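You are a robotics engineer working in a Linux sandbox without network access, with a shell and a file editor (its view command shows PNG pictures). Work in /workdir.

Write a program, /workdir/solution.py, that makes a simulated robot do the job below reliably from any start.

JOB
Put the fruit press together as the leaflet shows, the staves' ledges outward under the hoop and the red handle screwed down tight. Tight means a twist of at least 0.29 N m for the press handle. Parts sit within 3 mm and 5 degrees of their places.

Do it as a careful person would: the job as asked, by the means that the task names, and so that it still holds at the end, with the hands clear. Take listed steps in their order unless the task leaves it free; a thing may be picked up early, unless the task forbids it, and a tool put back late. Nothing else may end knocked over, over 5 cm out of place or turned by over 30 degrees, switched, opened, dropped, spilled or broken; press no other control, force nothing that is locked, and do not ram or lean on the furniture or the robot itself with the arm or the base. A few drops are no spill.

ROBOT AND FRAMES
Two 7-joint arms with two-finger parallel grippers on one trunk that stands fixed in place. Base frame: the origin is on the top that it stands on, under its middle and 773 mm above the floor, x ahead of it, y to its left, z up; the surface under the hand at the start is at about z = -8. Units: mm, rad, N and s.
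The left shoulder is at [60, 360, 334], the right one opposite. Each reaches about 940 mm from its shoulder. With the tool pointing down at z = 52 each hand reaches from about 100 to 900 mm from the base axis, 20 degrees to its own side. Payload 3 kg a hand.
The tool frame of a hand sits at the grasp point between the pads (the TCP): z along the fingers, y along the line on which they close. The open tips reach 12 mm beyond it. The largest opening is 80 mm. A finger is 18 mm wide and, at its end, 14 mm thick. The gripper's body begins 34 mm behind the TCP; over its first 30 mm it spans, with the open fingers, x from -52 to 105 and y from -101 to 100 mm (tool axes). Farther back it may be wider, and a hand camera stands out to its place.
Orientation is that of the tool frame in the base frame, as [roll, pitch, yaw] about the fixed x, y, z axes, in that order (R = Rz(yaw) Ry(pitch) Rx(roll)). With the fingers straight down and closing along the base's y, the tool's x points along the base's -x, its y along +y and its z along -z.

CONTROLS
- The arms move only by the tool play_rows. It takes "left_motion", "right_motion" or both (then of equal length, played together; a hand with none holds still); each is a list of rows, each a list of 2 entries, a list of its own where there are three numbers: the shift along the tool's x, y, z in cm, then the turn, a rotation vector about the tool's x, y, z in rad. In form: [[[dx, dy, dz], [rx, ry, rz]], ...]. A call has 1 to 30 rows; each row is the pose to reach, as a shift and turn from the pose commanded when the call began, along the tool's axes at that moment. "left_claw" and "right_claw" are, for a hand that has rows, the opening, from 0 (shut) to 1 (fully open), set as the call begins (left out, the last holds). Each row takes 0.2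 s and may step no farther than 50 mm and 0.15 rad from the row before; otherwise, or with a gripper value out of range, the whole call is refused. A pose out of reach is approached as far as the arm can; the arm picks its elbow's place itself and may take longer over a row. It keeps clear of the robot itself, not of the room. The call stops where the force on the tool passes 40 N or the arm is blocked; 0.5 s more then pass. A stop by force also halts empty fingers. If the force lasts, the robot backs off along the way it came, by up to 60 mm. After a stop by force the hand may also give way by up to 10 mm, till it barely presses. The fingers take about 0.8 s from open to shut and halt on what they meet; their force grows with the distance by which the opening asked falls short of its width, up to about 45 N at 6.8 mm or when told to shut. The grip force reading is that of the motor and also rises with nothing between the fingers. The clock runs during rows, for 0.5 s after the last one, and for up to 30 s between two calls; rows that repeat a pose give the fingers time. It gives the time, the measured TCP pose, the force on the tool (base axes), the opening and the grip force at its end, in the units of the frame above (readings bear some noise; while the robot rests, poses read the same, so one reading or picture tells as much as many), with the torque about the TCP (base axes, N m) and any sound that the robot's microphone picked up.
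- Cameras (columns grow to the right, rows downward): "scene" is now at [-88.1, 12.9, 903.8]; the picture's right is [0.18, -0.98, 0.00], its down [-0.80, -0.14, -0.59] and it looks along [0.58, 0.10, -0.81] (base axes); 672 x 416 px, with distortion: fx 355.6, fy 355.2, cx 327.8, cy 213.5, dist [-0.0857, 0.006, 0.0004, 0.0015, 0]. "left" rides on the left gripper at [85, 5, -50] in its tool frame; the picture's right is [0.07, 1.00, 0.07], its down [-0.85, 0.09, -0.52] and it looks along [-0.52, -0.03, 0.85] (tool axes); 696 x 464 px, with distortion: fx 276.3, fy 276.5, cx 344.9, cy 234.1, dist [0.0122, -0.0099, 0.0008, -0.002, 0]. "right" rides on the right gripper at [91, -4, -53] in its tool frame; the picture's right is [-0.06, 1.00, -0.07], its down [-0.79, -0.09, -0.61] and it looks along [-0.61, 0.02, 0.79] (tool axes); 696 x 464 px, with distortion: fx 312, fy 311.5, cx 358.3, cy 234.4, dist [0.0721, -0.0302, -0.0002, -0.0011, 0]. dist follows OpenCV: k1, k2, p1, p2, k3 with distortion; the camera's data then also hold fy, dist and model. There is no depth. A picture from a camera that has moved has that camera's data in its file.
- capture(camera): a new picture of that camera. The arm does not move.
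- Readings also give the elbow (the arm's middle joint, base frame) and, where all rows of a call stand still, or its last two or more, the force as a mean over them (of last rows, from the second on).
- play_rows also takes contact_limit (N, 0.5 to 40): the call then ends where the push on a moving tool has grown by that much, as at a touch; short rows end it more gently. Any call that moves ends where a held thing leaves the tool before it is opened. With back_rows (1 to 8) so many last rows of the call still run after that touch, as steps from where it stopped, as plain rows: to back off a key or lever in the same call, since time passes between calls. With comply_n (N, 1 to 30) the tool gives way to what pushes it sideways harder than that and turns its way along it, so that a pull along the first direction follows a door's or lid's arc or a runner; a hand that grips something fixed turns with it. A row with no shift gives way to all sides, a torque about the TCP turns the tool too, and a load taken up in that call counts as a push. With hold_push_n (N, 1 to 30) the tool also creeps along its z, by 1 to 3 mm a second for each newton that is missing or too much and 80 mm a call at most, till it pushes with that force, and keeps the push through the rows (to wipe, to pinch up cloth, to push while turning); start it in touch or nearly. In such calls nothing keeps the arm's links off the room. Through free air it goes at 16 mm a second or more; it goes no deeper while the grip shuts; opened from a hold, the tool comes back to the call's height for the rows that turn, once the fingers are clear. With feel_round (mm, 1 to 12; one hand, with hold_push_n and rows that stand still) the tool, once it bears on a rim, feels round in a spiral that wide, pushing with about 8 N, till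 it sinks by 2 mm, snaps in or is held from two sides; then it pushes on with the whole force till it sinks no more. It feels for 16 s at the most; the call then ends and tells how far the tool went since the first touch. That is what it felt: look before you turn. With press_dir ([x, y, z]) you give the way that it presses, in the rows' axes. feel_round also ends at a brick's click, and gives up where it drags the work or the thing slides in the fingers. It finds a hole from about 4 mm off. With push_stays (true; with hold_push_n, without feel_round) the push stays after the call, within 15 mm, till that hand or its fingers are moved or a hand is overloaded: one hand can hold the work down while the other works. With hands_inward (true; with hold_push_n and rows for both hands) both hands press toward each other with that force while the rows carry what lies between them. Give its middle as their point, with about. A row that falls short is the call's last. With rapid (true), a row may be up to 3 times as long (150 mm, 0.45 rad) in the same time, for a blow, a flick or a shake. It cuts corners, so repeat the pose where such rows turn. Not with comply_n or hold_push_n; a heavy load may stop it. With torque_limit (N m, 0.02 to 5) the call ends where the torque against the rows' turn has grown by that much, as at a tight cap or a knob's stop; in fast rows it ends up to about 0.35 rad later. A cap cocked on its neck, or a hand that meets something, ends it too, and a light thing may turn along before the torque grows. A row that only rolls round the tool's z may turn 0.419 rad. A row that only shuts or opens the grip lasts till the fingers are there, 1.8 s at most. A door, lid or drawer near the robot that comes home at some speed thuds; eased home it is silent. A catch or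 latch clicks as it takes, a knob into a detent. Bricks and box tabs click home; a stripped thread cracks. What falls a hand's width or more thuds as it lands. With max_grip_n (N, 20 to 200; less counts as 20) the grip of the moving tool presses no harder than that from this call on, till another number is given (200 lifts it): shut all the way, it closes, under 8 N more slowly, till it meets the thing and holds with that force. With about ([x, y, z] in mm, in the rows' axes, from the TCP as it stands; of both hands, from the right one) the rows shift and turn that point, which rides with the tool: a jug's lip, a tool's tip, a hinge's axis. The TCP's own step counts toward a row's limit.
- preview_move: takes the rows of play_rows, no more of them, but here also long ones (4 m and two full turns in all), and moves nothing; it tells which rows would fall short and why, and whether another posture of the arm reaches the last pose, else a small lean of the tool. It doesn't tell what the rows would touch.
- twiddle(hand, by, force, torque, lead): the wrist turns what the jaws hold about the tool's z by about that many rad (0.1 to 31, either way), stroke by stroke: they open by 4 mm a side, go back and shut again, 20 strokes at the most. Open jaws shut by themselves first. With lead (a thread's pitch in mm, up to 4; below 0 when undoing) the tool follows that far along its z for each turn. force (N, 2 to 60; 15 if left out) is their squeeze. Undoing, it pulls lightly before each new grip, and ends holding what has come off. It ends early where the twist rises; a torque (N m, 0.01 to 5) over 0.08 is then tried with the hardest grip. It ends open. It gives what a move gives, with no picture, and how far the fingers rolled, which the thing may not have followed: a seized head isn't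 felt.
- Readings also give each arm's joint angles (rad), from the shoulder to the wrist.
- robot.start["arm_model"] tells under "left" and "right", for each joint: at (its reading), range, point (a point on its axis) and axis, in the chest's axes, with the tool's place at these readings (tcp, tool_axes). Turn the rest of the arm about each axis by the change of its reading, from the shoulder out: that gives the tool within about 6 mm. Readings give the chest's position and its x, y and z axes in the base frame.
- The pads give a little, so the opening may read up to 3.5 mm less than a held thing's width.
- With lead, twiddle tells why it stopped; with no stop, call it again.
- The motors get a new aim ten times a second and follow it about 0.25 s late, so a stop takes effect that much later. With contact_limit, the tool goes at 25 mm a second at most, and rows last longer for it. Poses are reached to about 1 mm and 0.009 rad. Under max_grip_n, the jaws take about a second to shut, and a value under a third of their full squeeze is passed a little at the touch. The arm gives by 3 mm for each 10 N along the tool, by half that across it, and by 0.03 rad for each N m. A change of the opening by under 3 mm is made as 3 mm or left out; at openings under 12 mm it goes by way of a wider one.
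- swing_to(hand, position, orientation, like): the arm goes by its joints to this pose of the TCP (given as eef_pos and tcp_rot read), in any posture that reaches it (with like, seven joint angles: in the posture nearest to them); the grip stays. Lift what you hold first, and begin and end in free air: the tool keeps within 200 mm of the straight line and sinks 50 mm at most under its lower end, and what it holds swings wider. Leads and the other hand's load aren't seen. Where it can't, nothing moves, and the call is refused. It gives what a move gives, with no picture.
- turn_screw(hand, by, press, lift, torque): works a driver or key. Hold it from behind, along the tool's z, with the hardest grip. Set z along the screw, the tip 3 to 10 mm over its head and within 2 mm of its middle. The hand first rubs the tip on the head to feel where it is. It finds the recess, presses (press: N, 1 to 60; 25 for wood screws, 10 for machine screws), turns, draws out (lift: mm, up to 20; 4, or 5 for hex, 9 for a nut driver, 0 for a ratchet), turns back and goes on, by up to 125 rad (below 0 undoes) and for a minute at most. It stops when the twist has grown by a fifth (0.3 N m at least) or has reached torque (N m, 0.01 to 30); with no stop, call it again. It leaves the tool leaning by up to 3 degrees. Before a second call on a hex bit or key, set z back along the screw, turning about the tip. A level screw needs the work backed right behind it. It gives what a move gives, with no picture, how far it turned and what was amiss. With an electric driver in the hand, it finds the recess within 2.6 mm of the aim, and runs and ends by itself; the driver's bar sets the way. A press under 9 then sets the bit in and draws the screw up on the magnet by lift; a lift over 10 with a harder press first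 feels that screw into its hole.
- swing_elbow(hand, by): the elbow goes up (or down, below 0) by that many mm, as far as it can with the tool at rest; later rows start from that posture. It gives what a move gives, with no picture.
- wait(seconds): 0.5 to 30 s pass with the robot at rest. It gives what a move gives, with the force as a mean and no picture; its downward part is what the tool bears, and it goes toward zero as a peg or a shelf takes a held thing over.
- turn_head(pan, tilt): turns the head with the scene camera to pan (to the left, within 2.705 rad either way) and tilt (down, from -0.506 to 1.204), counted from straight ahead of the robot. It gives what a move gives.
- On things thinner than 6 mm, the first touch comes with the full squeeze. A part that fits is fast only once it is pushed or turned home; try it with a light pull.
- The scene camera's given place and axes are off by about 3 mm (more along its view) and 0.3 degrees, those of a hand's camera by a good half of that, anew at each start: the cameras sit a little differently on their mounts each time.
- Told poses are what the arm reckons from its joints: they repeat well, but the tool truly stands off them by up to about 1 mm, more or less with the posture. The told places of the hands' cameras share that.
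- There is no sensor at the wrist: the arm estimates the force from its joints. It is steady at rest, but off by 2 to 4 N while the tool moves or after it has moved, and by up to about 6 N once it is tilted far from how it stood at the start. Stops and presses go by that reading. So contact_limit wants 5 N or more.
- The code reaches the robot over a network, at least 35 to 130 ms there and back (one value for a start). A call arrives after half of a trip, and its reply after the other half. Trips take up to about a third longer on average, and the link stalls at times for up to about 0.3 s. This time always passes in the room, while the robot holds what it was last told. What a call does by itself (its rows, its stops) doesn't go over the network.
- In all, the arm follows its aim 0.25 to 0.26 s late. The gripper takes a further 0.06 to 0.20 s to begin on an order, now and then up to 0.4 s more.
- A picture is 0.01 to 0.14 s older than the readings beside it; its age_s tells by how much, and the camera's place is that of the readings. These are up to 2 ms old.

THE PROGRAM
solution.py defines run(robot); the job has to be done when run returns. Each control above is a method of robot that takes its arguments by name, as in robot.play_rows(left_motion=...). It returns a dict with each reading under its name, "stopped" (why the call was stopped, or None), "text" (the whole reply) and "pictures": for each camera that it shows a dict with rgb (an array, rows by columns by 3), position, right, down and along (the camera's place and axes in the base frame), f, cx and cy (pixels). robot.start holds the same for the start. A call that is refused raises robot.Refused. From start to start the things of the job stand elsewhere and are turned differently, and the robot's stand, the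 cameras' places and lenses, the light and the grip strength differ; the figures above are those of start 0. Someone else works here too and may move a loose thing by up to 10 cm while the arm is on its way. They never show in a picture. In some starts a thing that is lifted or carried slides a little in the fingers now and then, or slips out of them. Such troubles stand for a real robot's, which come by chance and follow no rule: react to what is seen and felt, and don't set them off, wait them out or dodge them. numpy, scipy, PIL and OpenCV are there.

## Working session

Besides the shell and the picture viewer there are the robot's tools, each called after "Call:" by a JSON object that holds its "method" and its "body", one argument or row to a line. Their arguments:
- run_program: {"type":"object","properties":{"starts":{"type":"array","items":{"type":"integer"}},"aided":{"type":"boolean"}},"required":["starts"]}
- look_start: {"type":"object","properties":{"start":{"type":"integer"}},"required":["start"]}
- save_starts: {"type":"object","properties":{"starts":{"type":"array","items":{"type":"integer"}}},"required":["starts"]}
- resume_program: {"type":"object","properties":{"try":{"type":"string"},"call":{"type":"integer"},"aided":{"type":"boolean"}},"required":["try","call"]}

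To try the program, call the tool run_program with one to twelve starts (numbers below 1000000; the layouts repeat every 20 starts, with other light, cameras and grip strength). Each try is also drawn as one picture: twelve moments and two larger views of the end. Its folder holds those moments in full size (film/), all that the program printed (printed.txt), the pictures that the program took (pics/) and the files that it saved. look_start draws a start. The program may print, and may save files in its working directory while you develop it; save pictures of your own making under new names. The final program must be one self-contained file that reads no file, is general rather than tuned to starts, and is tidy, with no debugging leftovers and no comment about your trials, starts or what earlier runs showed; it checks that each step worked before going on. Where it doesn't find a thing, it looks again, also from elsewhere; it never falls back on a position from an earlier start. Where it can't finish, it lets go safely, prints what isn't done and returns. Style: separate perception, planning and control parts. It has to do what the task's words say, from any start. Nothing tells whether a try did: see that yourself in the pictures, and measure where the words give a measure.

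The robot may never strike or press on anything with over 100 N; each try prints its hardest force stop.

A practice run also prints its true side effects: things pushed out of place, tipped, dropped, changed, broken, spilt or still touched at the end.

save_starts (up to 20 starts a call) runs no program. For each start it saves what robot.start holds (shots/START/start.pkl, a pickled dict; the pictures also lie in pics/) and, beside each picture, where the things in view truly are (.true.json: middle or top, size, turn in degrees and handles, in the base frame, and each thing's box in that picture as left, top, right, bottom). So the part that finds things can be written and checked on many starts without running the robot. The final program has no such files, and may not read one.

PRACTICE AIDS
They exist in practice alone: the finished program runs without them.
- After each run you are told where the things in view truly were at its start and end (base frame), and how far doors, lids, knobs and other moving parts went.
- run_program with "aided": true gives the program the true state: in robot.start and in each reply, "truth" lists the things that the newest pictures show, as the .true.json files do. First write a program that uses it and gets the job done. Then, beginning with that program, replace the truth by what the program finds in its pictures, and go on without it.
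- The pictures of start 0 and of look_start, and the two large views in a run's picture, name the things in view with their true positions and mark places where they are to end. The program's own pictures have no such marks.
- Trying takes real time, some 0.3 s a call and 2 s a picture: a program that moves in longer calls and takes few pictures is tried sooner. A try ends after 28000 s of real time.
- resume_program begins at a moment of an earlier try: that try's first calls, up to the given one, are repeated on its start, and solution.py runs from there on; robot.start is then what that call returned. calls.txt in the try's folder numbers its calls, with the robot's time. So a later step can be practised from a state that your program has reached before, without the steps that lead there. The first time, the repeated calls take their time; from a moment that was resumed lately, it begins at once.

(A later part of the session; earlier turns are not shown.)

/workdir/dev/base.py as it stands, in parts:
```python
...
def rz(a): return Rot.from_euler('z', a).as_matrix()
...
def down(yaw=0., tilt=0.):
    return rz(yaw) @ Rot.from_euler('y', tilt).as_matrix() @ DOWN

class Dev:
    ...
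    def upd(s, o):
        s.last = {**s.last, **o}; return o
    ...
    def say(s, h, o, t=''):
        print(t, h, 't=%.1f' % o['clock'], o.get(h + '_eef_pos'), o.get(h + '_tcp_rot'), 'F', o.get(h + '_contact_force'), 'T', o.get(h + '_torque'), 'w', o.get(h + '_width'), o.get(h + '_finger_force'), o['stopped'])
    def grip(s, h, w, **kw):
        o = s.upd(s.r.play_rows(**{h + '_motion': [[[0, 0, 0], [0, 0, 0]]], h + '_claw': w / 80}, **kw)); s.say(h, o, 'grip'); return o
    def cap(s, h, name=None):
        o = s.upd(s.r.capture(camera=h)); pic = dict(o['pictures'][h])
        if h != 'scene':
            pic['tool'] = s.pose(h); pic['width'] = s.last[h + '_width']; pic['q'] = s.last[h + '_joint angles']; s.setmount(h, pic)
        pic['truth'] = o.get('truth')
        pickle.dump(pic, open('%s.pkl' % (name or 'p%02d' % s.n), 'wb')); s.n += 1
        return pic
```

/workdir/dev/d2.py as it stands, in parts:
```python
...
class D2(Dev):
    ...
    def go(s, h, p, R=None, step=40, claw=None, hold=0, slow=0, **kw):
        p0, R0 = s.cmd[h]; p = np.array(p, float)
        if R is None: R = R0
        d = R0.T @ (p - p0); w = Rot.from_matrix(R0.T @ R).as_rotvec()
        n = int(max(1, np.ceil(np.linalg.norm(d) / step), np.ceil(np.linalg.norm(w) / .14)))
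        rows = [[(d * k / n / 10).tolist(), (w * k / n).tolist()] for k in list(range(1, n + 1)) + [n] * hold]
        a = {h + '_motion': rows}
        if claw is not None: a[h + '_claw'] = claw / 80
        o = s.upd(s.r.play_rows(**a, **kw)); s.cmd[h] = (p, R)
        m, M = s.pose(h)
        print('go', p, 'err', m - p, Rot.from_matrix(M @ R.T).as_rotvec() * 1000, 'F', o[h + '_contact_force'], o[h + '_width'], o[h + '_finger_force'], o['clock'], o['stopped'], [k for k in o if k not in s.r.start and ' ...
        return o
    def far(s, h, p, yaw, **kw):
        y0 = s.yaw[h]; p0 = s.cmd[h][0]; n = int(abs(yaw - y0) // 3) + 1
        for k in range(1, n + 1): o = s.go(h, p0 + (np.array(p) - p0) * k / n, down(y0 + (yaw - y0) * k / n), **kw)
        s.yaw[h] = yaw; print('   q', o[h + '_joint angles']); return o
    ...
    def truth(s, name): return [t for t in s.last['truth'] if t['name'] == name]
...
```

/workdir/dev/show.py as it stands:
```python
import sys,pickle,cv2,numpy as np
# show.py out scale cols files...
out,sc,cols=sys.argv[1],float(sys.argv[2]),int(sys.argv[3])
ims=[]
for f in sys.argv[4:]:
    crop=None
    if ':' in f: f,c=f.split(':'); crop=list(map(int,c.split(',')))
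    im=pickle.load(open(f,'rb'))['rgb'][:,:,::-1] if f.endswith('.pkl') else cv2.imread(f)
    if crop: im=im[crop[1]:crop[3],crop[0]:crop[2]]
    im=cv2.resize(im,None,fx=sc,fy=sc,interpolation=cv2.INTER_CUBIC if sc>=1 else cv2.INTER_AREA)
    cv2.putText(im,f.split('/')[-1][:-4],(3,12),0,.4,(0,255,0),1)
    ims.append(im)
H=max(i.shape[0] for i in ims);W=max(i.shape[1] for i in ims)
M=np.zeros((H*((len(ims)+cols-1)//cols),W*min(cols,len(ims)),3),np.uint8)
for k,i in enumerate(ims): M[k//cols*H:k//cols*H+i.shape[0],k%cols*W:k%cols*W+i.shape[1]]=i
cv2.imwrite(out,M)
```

```bash
cd /workdir; R=$(ls -d runs/* | tail -1); echo $R; grep -v "   q" $R/printed.txt | cut -c1-170 | head -n -14; python3 dev/show.py v/a.png 2 4 $R/a{0,1,2,3}.pkl:230,170,470,450
```

```text
runs/010_start0
go [565.1  47.1 130.3] err [ 0.3 -0.2 15.4] [ 1.49  1.66 -0.  ] F [1.8, -3.3, -0.5] 25.5 44.8 134.3 stopped in row 3 (left hand): the force on the tool changed by as much
roll 0.78 left t=135.9 [565.0, 46.9, 145.6] [3.138, 0.002, 1.168] F [1.1, -2.8, 0.4] T [-0.13, 0.16, 0.08] w 25.5 44.9 None
roll 0.79 left t=137.3 [564.5, 47.1, 145.3] [3.138, 0.0, 0.375] F [0.6, -2.5, -1.2] T [-0.17, 0.0, -0.14] w 25.5 45.2 None
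grip left t=138.7 [565.2, 48.1, 144.9] [3.14, 0.0, 0.375] F [-1.0, 0.4, -1.1] T [0.02, -0.04, -0.06] w 80.0 0.0 None
roll -3.14 left t=140.9 [564.7, 48.4, 145.2] [-3.138, 0.0, -2.763] F [0.2, 0.1, 0.2] T [-0.06, 0.12, -0.05] w 80.0 0.0 None
grip left t=142.4 [565.3, 47.5, 145.3] [-3.138, 0.0, -2.766] F [2.2, -2.6, 0.5] T [-0.14, 0.35, -0.23] w 25.5 45.2 None
roll 0.79 left t=144.6 [565.3, 47.4, 145.1] [-3.138, 0.005, 2.733] F [2.5, -4.0, -0.2] T [-0.09, 0.27, 0.1] w 25.5 45.1 None
roll 0.79 left t=146.0 [565.2, 47.3, 145.0] [-3.14, 0.005, 1.944] F [1.0, -2.6, -1.0] T [-0.19, 0.13, -0.01] w 25.5 45.4 None
roll 0.79 left t=147.5 [565.1, 47.3, 144.8] [-3.141, 0.001, 1.157] F [2.2, -4.3, -1.1] T [0.22, 0.18, -0.08] w 25.4 44.9 None
roll 0.79 left t=148.9 [565.1, 47.3, 144.6] [3.14, -0.001, 0.371] F [2.4, -2.8, -0.5] T [-0.06, 0.18, 0.06] w 25.4 45.1 None
grip left t=150.3 [564.6, 48.4, 144.6] [-3.142, 0.0, 0.368] F [0.6, -0.3, -0.5] T [-0.03, 0.15, 0.05] w 79.8 0.0 None
roll -3.14 left t=152.5 [564.8, 48.3, 144.6] [-3.14, 0.003, -2.761] F [0.8, 0.2, 0.4] T [-0.17, 0.2, 0.14] w 79.8 0.1 None
grip left t=153.9 [565.3, 47.5, 144.7] [-3.14, 0.003, -2.765] F [3.1, -2.4, 0.1] T [-0.03, 0.17, 0.19] w 25.5 44.7 None
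roll 0.79 left t=155.3 [565.3, 47.4, 144.5] [-3.14, 0.003, 2.73] F [2.1, -3.4, 0.0] T [0.03, 0.22, 0.06] w 25.5 45.4 None
roll 0.79 left t=156.8 [565.2, 47.2, 144.4] [-3.14, 0.004, 1.943] F [0.4, -1.9, -1.2] T [-0.26, 0.13, -0.03] w 25.5 45.2 None
roll 0.79 left t=158.2 [565.0, 47.2, 144.2] [3.14, 0.003, 1.156] F [0.9, -2.1, -0.2] T [-0.1, 0.07, -0.05] w 25.5 45.3 None
roll 0.79 left t=159.6 [564.7, 47.3, 144.0] [3.138, 0.002, 0.372] F [2.3, -2.8, -1.2] T [-0.04, 0.1, -0.05] w 25.5 45.6 None
grip left t=161.0 [564.4, 48.4, 143.5] [3.138, -0.007, 0.372] F [1.8, -0.5, -1.3] T [0.07, 0.29, -0.06] w 79.6 0.2 None
roll -3.14 left t=163.2 [564.4, 48.4, 143.1] [3.14, 0.001, -2.763] F [-0.5, -0.5, -0.5] T [-0.06, -0.09, -0.13] w 79.6 0.1 None
grip left t=164.6 [565.3, 47.4, 143.9] [-3.14, 0.001, -2.767] F [0.8, -3.5, 0.1] T [0.06, 0.08, -0.11] w 25.5 44.8 None
roll 0.79 left t=166.0 [565.3, 47.3, 143.7] [-3.14, 0.002, 2.728] F [0.5, -2.0, 1.0] T [-0.18, 0.23, 0.06] w 25.5 44.9 None
roll 0.79 left t=167.4 [565.2, 47.1, 143.6] [-3.14, 0.002, 1.944] F [1.6, -3.6, -1.0] T [-0.02, 0.27, -0.02] w 25.5 45.4 None
roll 0.79 left t=168.8 [565.0, 47.1, 143.4] [3.142, 0.003, 1.16] F [2.0, -1.7, -0.1] T [-0.07, 0.29, 0.03] w 25.5 44.9 None
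roll 0.79 left t=170.2 [564.8, 47.3, 143.1] [3.14, 0.002, 0.374] F [3.1, -2.1, -0.3] T [0.03, 0.23, -0.1] w 25.5 45.1 None
grip left t=171.5 [565.2, 48.2, 142.7] [3.14, -0.007, 0.372] F [0.5, 0.3, -0.4] T [-0.19, -0.06, 0.03] w 79.8 0.2 None
roll -3.14 left t=173.7 [564.7, 48.2, 143.2] [-3.14, 0.004, -2.765] F [0.1, -0.2, -0.6] T [0.03, 0.22, -0.21] w 79.8 0.1 None
grip left t=175.1 [565.4, 47.5, 143.1] [-3.14, 0.004, -2.772] F [0.9, -1.9, 0.2] T [-0.17, 0.1, 0.06] w 25.5 44.8 None
roll 0.79 left t=176.5 [565.4, 47.2, 142.9] [-3.14, 0.004, 2.728] F [0.7, -1.6, -0.1] T [-0.09, 0.15, 0.07] w 25.5 44.8 None
roll 0.79 left t=177.9 [565.2, 47.0, 142.8] [-3.14, 0.005, 1.944] F [2.0, -2.1, 0.3] T [-0.06, 0.28, -0.04] w 25.5 44.5 None
roll 0.79 left t=179.3 [564.9, 47.0, 142.6] [3.14, 0.003, 1.161] F [1.1, -2.9, -1.4] T [0.14, 0.09, -0.09] w 25.5 45.1 None
roll 0.79 left t=181.2 [564.8, 47.3, 142.4] [3.138, 0.002, 0.374] F [2.6, -2.3, 0.1] T [0.0, 0.26, 0.07] w 25.5 45.1 None
grip left t=182.6 [564.9, 48.3, 141.8] [3.138, -0.004, 0.372] F [-0.1, 0.6, 0.2] T [-0.18, 0.04, 0.01] w 80.0 0.1 None
roll -3.14 left t=184.8 [565.4, 48.6, 142.1] [3.141, 0.002, -2.759] F [0.0, -0.2, -0.7] T [0.0, 0.06, -0.09] w 80.0 0.0 None
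grip left t=186.0 [565.4, 47.4, 142.0] [-3.14, 0.002, -2.77] F [1.0, -2.6, -0.4] T [0.13, 0.14, -0.04] w 25.6 45.0 None
roll 0.79 left t=187.4 [565.4, 47.1, 141.8] [-3.14, 0.003, 2.728] F [0.1, -2.2, -0.2] T [0.05, 0.01, -0.11] w 25.6 44.6 None
roll 0.79 left t=188.8 [565.2, 46.9, 141.7] [-3.14, 0.003, 1.944] F [0.0, -2.6, -0.7] T [0.06, 0.03, 0.14] w 25.6 45.5 None
roll 0.79 left t=190.2 [564.9, 46.9, 141.5] [-3.141, 0.003, 1.161] F [1.4, -2.8, -0.8] T [-0.03, 0.23, -0.02] w 25.6 45.0 None
roll 0.79 left t=191.6 [564.6, 47.1, 141.6] [3.14, -0.002, 0.368] F [1.8, -4.0, 0.3] T [0.12, 0.08, 0.16] w 25.6 45.2 None
grip left t=193.0 [565.0, 48.3, 141.2] [3.141, 0.0, 0.372] F [-0.2, -1.6, 0.1] T [0.02, 0.2, 0.03] w 80.0 0.0 None
roll -3.14 left t=195.3 [565.1, 48.8, 141.7] [-3.14, 0.004, -2.76] F [-0.5, 1.3, -0.7] T [-0.14, 0.2, -0.12] w 80.0 0.1 None
grip left t=196.7 [565.6, 47.5, 141.8] [-3.14, 0.005, -2.77] F [1.9, -2.0, -0.3] T [-0.07, 0.05, -0.04] w 25.5 45.1 None
roll 0.79 left t=198.1 [565.6, 47.1, 141.6] [-3.14, 0.005, 2.729] F [1.5, -1.5, 1.6] T [-0.3, 0.4, 0.03] w 25.5 44.8 None
roll 0.79 left t=199.6 [565.3, 47.0, 141.4] [-3.14, 0.005, 1.944] F [2.0, -6.5, 1.6] T [0.0, 0.54, -0.08] w 25.5 45.2 None
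roll 0.79 left t=201.0 [564.8, 47.0, 141.2] [3.14, 0.0, 1.155] F [4.0, -5.0, 0.5] T [-0.08, 0.38, 0.12] w 25.5 44.8 None
roll 0.79 left t=202.4 [564.6, 47.2, 141.3] [3.14, 0.0, 0.367] F [-3.2, -1.4, 1.8] T [-0.18, 0.1, 0.14] w 25.4 44.5 None
grip left t=203.8 [565.3, 48.5, 139.9] [3.141, 0.001, 0.374] F [-1.0, 1.0, -1.1] T [-0.16, 0.02, 0.2] w 80.0 0.0 None
roll -3.14 left t=206.0 [564.9, 48.8, 140.3] [-3.14, 0.003, -2.763] F [-1.5, 0.3, -1.3] T [-0.27, -0.06, -0.04] w 80.0 0.1 None
grip left t=207.4 [565.5, 47.2, 140.8] [-3.14, 0.005, -2.768] F [0.1, -3.1, -0.7] T [-0.16, 0.1, -0.06] w 25.6 45.1 None
roll 0.79 left t=208.8 [565.5, 47.0, 140.7] [-3.14, 0.005, 2.73] F [0.4, -3.0, -1.5] T [0.03, 0.08, 0.06] w 25.6 45.1 None
roll 0.79 left t=210.2 [565.3, 46.8, 140.5] [-3.14, 0.004, 1.943] F [0.7, -3.0, -0.2] T [-0.13, -0.01, -0.05] w 25.6 45.0 None
roll 0.79 left t=211.7 [565.1, 46.8, 140.3] [-3.141, 0.004, 1.154] F [2.9, -2.9, 0.3] T [-0.06, 0.43, 0.16] w 25.6 45.5 None
roll 0.79 left t=213.1 [564.7, 47.2, 140.0] [3.14, -0.002, 0.367] F [2.2, -2.5, 1.0] T [-0.16, 0.16, 0.02] w 25.6 45.0 None
grip left t=214.5 [565.0, 48.4, 139.9] [-3.141, 0.0, 0.377] F [0.8, 0.8, 1.1] T [-0.24, 0.34, 0.0] w 80.0 0.1 None
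roll -3.14 left t=216.7 [565.2, 48.2, 139.9] [-3.14, 0.004, -2.763] F [0.6, 0.0, -0.6] T [-0.3, 0.11, -0.13] w 80.0 0.1 None
grip left t=218.1 [565.4, 47.5, 140.0] [-3.14, 0.003, -2.768] F [1.6, -2.5, 0.2] T [0.0, 0.07, -0.02] w 25.6 45.4 None
roll 0.79 left t=219.6 [565.4, 47.1, 139.8] [-3.14, 0.004, 2.728] F [0.3, -2.8, -1.5] T [-0.07, 0.08, 0.01] w 25.6 45.1 None
roll 0.79 left t=221.0 [565.3, 46.8, 139.6] [-3.142, 0.005, 1.939] F [2.0, -5.3, -0.1] T [-0.01, 0.34, -0.06] w 25.6 45.5 None
roll 0.79 left t=222.5 [564.9, 46.8, 139.5] [-3.141, 0.002, 1.155] F [2.1, -3.9, -0.5] T [-0.03, 0.17, 0.03] w 25.6 45.0 None
roll 0.79 left t=224.0 [564.6, 46.9, 139.3] [3.142, -0.004, 0.368] F [-1.2, -4.0, -0.9] T [-0.11, 0.02, -0.07] w 25.6 45.1 None
grip left t=225.8 [564.6, 47.0, 139.2] [3.142, -0.004, 0.367] F [0.5, -1.3, -1.1] T [-0.05, 0.13, -0.12] w 79.6 0.1 None
roll -3.14 left t=228.1 [565.3, 48.7, 139.1] [-3.14, 0.0, -2.761] F [-0.6, -0.1, -0.6] T [-0.13, 0.06, 0.08] w 79.6 0.0 None
grip left t=229.5 [565.2, 47.2, 138.8] [3.142, 0.002, -2.766] F [1.0, -3.4, -0.9] T [0.11, 0.07, 0.1] w 25.6 45.1 None
roll 0.79 left t=230.9 [565.2, 47.1, 138.7] [-3.14, 0.001, 2.731] F [1.8, -2.2, 0.1] T [0.14, 0.29, 0.07] w 25.6 44.8 None
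roll 0.79 left t=232.3 [565.1, 47.1, 138.5] [-3.14, 0.001, 1.946] F [0.5, -2.0, -1.4] T [-0.08, 0.35, 0.07] w 25.6 44.8 None
roll 0.79 left t=234.3 [565.2, 47.7, 138.4] [3.138, 0.0, 1.259] F [1.4, -1.7, -0.7] T [-0.16, 0.14, -0.11] w 25.1 44.3 stopped in row 4 (left hand): the torque grew by th
```

View /workdir/v/a.png

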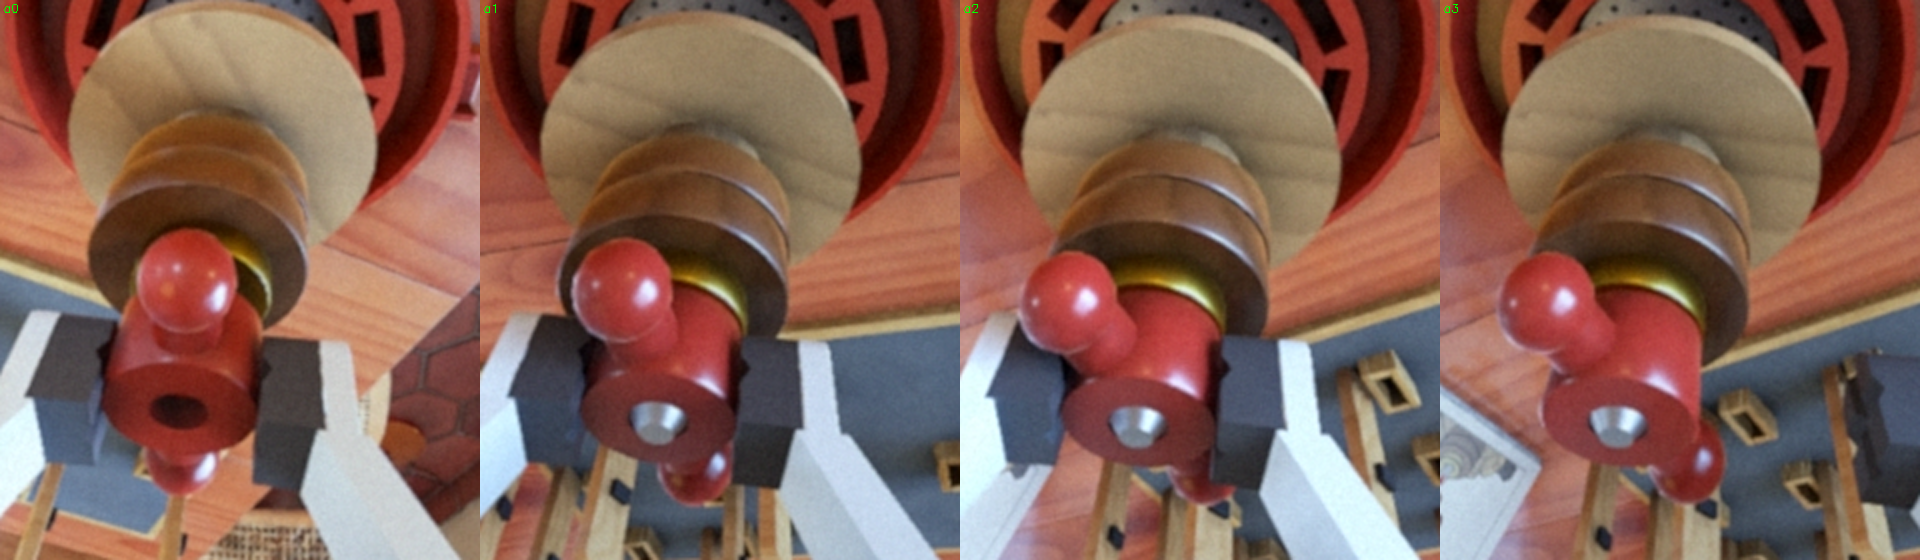

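```bash
cd /workdir; tail -6 runs/010_start0/calls.txt; cat > dev/e7.py <<'EOF'
def run(robot):
    d = D2(robot); h = 'left'
    KEYS = set(d.last)
    def roll(by, n, dz=0, **kw):
        o = d.upd(robot.play_rows(left_motion=[[[0, 0, dz * k / n / 10], [0, 0, by * k / n]] for k in range(1, n + 1)], **kw)); d.say(h, o, 'roll %.2f' % by)
        x = {k: v for k, v in o.items() if k not in robot.start and 'joints' not in k and k != 'truth' and k not in KEYS and 'stopped' not in k}
        print('      ', x, [(t['centre'], t['yaw']) for t in d.truth('fruit press pan')])
        return o
    for k in range(9): roll(.04, 2)
    roll(0, 3, 6)
    for k in range(7): roll(.04, 2)
    d.cap(h, 'a')
    d.grip(h, 80)
EOF
cat dev/base.py dev/d2.py dev/e7.py > solution.py
```

```text
174 243.5 s play_rows
175 244.5 s play_rows
176 244.6 s capture
177 246.1 s play_rows
178 247.7 s wait
179 247.8 s capture
```

Call:
{"method": "resume_program", "body": {
  "try": "010_start0",
  "call": 175,
  "aided": true
}}

```text
start 0: the program ran to its end; ended at 264 s after 19 calls; force stops 0; side effects: none; picture: runs/011_start0/film.png
truly, at the start (base frame, mm): fruit press pan middle [571.0, 49.0, 67.0], turned 111.0 degrees; press drain plate middle [552.0, 426.0, 28.0], turned -160.0 degrees; press stave middle [409.0, -303.0, 41.0], turned 84.0 degrees; press stave middle [400.0, -226.0, 41.0], turned 93.0 degrees; press stave middle [399.0, -159.0, 41.0], turned 81.0 degrees; press stave middle [477.0, -318.0, 41.0], turned 88.0 degrees; press stave middle [512.0, -237.0, 41.0], turned 86.0 degrees; press stave middle [468.0, -151.0, 41.0], turned 107.0 degrees; press stave middle [556.0, -312.0, 41.0], turned 102.0 degrees; press stave middle [586.0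, -241.0, 41.0], turned 92.0 degrees; press stave middle [551.0, -154.0, 41.0], turned 95.0 degrees; press stave middle [661.0, -226.0, 41.0], turned 101.0 degrees; press hoop middle [376.0, 427.0, 6.0], turned -153.0 degrees; pressing plate middle [527.0, 293.0, 13.0], turned 2.0 degrees; round press block middle [666.0, 306.0, 6.0], turned -122.0 degrees; round press block middle [537.0, 525.0, 3.0], turned -147.0 degrees
truly, at the end (base frame, mm): fruit press pan middle [572.0, 49.0, 67.0], turned 94.0 degrees; press drain plate middle [567.0, 49.0, 33.0], turned 145.0 degrees; press stave middle [409.0, -303.0, 41.0], turned 84.0 degrees; press stave middle [400.0, -226.0, 41.0], turned 93.0 degrees; press stave middle [399.0, -159.0, 41.0], turned 81.0 degrees; press stave middle [477.0, -318.0, 41.0], turned 88.0 degrees; press stave middle [512.0, -237.0, 41.0], turned 86.0 degrees; press stave middle [468.0, -151.0, 41.0], turned 107.0 degrees; press stave middle [556.0, -312.0, 41.0], turned 102.0 degrees; press stave middle [586.0, -241.0, 41.0], turned 92.0 degrees; press stave middle [551.0, -154.0, 41.0], turned 95.0 degrees; press stave middle [661.0, -226.0, 41.0], turned 101.0 degrees; press hoop middle [376.0, 426.0, 6.0], turned -152.0 degrees; pressing plate middle [567.0, 49.0, 75.0], turned -54.0 degrees; round press block middle [567.0, 49.0, 96.0], turned -179.0 degrees; round press block middle [566.0, 49.0, 109.0], turned -142.0 degrees
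.12, 0.4] w 25.4 45.1 None
       {} [([570.0, 49.0, 67.0], 109.0)]
roll 0.04 left t=248.6 [565.5, 48.7, 138.3] [-3.14, -0.002, 0.834] F [0.3, -2.4, 0.0] T [0.02, -0.04, 0.56] w 25.4 44.8 None
       {} [([570.0, 49.0, 67.0], 107.0)]
roll 0.04 left t=249.6 [565.0, 48.7, 138.3] [3.14, -0.005, 0.789] F [-0.2, -2.7, -1.0] T [0.01, 0.01, 0.5] w 25.4 45.1 None
       {} [([570.0, 50.0, 67.0], 105.0)]
roll 0.04 left t=250.6 [565.0, 49.1, 138.3] [-3.141, -0.002, 0.747] F [-0.3, -1.2, -1.4] T [0.22, 0.13, 0.69] w 25.4 45.2 None
       {} [([570.0, 50.0, 67.0], 103.0)]
roll 0.04 left t=251.6 [564.8, 49.0, 138.3] [-3.14, 0.0, 0.714] F [-0.2, -1.0, -1.3] T [0.3, 0.15, 0.49] w 25.4 44.8 None
       {} [([570.0, 50.0, 67.0], 102.0)]
roll 0.04 left t=252.6 [565.2, 49.4, 138.3] [-3.141, -0.004, 0.672] F [-1.9, 2.0, -1.0] T [0.14, 0.06, 0.44] w 25.4 45.3 None
       {} [([571.0, 50.0, 67.0], 100.0)]
roll 0.04 left t=253.6 [565.5, 48.9, 138.4] [-3.142, -0.002, 0.633] F [0.9, -1.2, -1.3] T [-0.02, 0.25, 0.35] w 25.4 44.7 None
       {} [([571.0, 50.0, 67.0], 98.0)]
roll 0.00 left t=254.8 [565.4, 48.8, 138.3] [-3.141, -0.003, 0.632] F [-4.7, 3.1, 10.5] T [-0.47, 0.11, 0.37] w 25.4 44.6 None
       {} [([571.0, 50.0, 67.0], 98.0)]
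roll 0.04 left t=255.8 [565.4, 48.8, 138.3] [-3.142, -0.005, 0.6] F [-6.4, 2.4, 12.1] T [-0.2, 0.16, 0.8] w 25.4 44.5 None
       {} [([571.0, 50.0, 67.0], 98.0)]
roll 0.04 left t=256.8 [565.4, 48.8, 138.3] [3.14, -0.007, 0.565] F [-4.8, 1.8, 11.7] T [0.36, 0.32, 0.78] w 25.4 45.0 None
       {} [([571.0, 50.0, 67.0], 98.0)]
roll 0.04 left t=257.8 [565.5, 48.8, 138.2] [3.14, -0.009, 0.525] F [-4.8, 3.2, 11.8] T [-0.16, 0.29, 0.79] w 25.4 45.4 None
       {} [([571.0, 50.0, 67.0], 98.0)]
roll 0.04 left t=258.9 [566.2, 48.9, 138.2] [3.14, -0.005, 0.489] F [-2.6, 2.2, 11.7] T [-0.05, 0.14, 0.94] w 25.5 45.1 None
       {} [([572.0, 50.0, 67.0], 97.0)]
roll 0.04 left t=259.9 [566.2, 48.8, 138.2] [3.14, -0.009, 0.452] F [-3.6, 2.6, 13.1] T [0.02, 0.25, 0.93] w 25.5 44.9 None
       {} [([572.0, 50.0, 67.0], 97.0)]
roll 0.04 left t=260.9 [566.4, 48.8, 138.0] [3.138, -0.011, 0.407] F [-3.2, 1.3, 11.5] T [0.09, 0.2, 0.99] w 25.6 45.1 None
       {} [([572.0, 49.0, 67.0], 95.0)]
roll 0.04 left t=261.9 [566.7, 48.8, 137.9] [3.138, -0.009, 0.375] F [-2.2, 1.8, 11.6] T [-0.01, 0.15, 1.09] w 25.6 45.1 None
       {} [([572.0, 49.0, 67.0], 94.0)]
grip left t=263.9 [566.5, 48.5, 137.9] [3.138, -0.009, 0.37] F [0.3, -0.4, -0.6] T [0.03, 0.18, 0.03] w 80.0 0.1 None
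```

```bash
cd /workdir; R=$(ls -d runs/* | tail -1); echo $R; cat $R/printed.txt | cut -c1-170 | head -n 20
```

```text
runs/011_start0
roll 0.04 left t=245.5 [565.7, 48.3, 138.3] [3.141, -0.002, 0.955] F [-0.6, -0.7, 0.0] T [0.01, 0.21, 0.75] w 25.4 44.8 None
       {} [([570.0, 49.0, 67.0], 110.0)]
roll 0.04 left t=246.6 [565.7, 48.2, 138.2] [-3.14, 0.0, 0.911] F [-0.6, 0.4, 0.5] T [0.19, 0.35, 0.88] w 25.4 45.2 None
       {} [([570.0, 49.0, 67.0], 110.0)]
roll 0.04 left t=247.6 [565.1, 48.3, 138.2] [-3.14, 0.0, 0.871] F [-1.5, -0.9, 0.6] T [-0.43, -0.12, 0.4] w 25.4 45.1 None
       {} [([570.0, 49.0, 67.0], 109.0)]
roll 0.04 left t=248.6 [565.5, 48.7, 138.3] [-3.14, -0.002, 0.834] F [0.3, -2.4, 0.0] T [0.02, -0.04, 0.56] w 25.4 44.8 None
       {} [([570.0, 49.0, 67.0], 107.0)]
roll 0.04 left t=249.6 [565.0, 48.7, 138.3] [3.14, -0.005, 0.789] F [-0.2, -2.7, -1.0] T [0.01, 0.01, 0.5] w 25.4 45.1 None
       {} [([570.0, 50.0, 67.0], 105.0)]
roll 0.04 left t=250.6 [565.0, 49.1, 138.3] [-3.141, -0.002, 0.747] F [-0.3, -1.2, -1.4] T [0.22, 0.13, 0.69] w 25.4 45.2 None
       {} [([570.0, 50.0, 67.0], 103.0)]
roll 0.04 left t=251.6 [564.8, 49.0, 138.3] [-3.14, 0.0, 0.714] F [-0.2, -1.0, -1.3] T [0.3, 0.15, 0.49] w 25.4 44.8 None
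       {} [([570.0, 50.0, 67.0], 102.0)]
roll 0.04 left t=252.6 [565.2, 49.4, 138.3] [-3.141, -0.004, 0.672] F [-1.9, 2.0, -1.0] T [0.14, 0.06, 0.44] w 25.4 45.3 None
       {} [([571.0, 50.0, 67.0], 100.0)]
roll 0.04 left t=253.6 [565.5, 48.9, 138.4] [-3.142, -0.002, 0.633] F [0.9, -1.2, -1.3] T [-0.02, 0.25, 0.35] w 25.4 44.7 None
       {} [([571.0, 50.0, 67.0], 98.0)]
roll 0.00 left t=254.8 [565.4, 48.8, 138.3] [-3.141, -0.003, 0.632] F [-4.7, 3.1, 10.5] T [-0.47, 0.11, 0.37] w 25.4 44.6 None
       {} [([571.0, 50.0, 67.0], 98.0)]
```

```bash
cd /workdir; cat > dev/e8.py <<'EOF'
def run(robot):
    d = D2(robot); Z = np.array([0, 0, 1.])
    t = d.truth('fruit press pan')[0]; P = np.array([*t['centre'][:2], t['foot_top_z'][0]])
    def look(h, cam, yaw, tilt, name):
        R = down(yaw, tilt); p = np.array(cam) - R @ d.mount[h][0]
        if abs(yaw - d.yaw[h]) > 2.9: d.go(h, (p + d.cmd[h][0]) / 2 + 30 * Z, down((yaw + d.yaw[h]) / 2))
        d.go(h, p, R, hold=2); d.yaw[h] = yaw; d.cap(h, name)
    def calib(h, sg):
        for k, (yaw, tilt, off, hgt) in enumerate([(0, .45, 10, 300), (0, 0, 100, 250), (1.57, -.4, 160, 215), (1.57, .45, 0, 290), (3.14, 0, 100, 250), (3.14, .45, 10, 300)]):
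            look(h, P - rz(sg * yaw)[:, 0] * off + hgt * Z, sg * yaw, tilt, '%s_cal%d' % (h, k))
    d.far('left', [480, 400, 320], -1.57)
    look('right', [520, -20, 400], 1.57, .42, 'right_over')
    calib('right', 1)
    look('right', P + [-20, 0, 300], 3.14, -.3, 'leaflet')
    look('right', P + [220, -290, 300], 3.14, 0, 'st0')
    look('right', P + [70, -220, 300], 3.14, 0, 'st1')
    look('right', P + [70, -360, 300], 3.14, 0, 'st2')
    o = d.upd(robot.swing_to(hand='right', position=[480, -380, 320], orientation=[np.pi, 0, -np.pi / 2], like=[0, -.2, 0, 2.4, 0, .9, -1.6])); d.say('right', o, 'swing'); print(o['right_joint angles'])
    look('left', P + [-110, 330, 350], -1.57, .42, 'pa0')
    look('left', P + [90, 380, 350], -1.57, .42, 'pa1')
    look('left', P + [0, 230, 350], -1.57, .42, 'pa2')
    calib('left', -1)
EOF
cat dev/base.py dev/d2.py dev/e8.py | sed "s/^        print('go', p/        0 and print('go', p/" > solution.py
```

```text
(no output)
```

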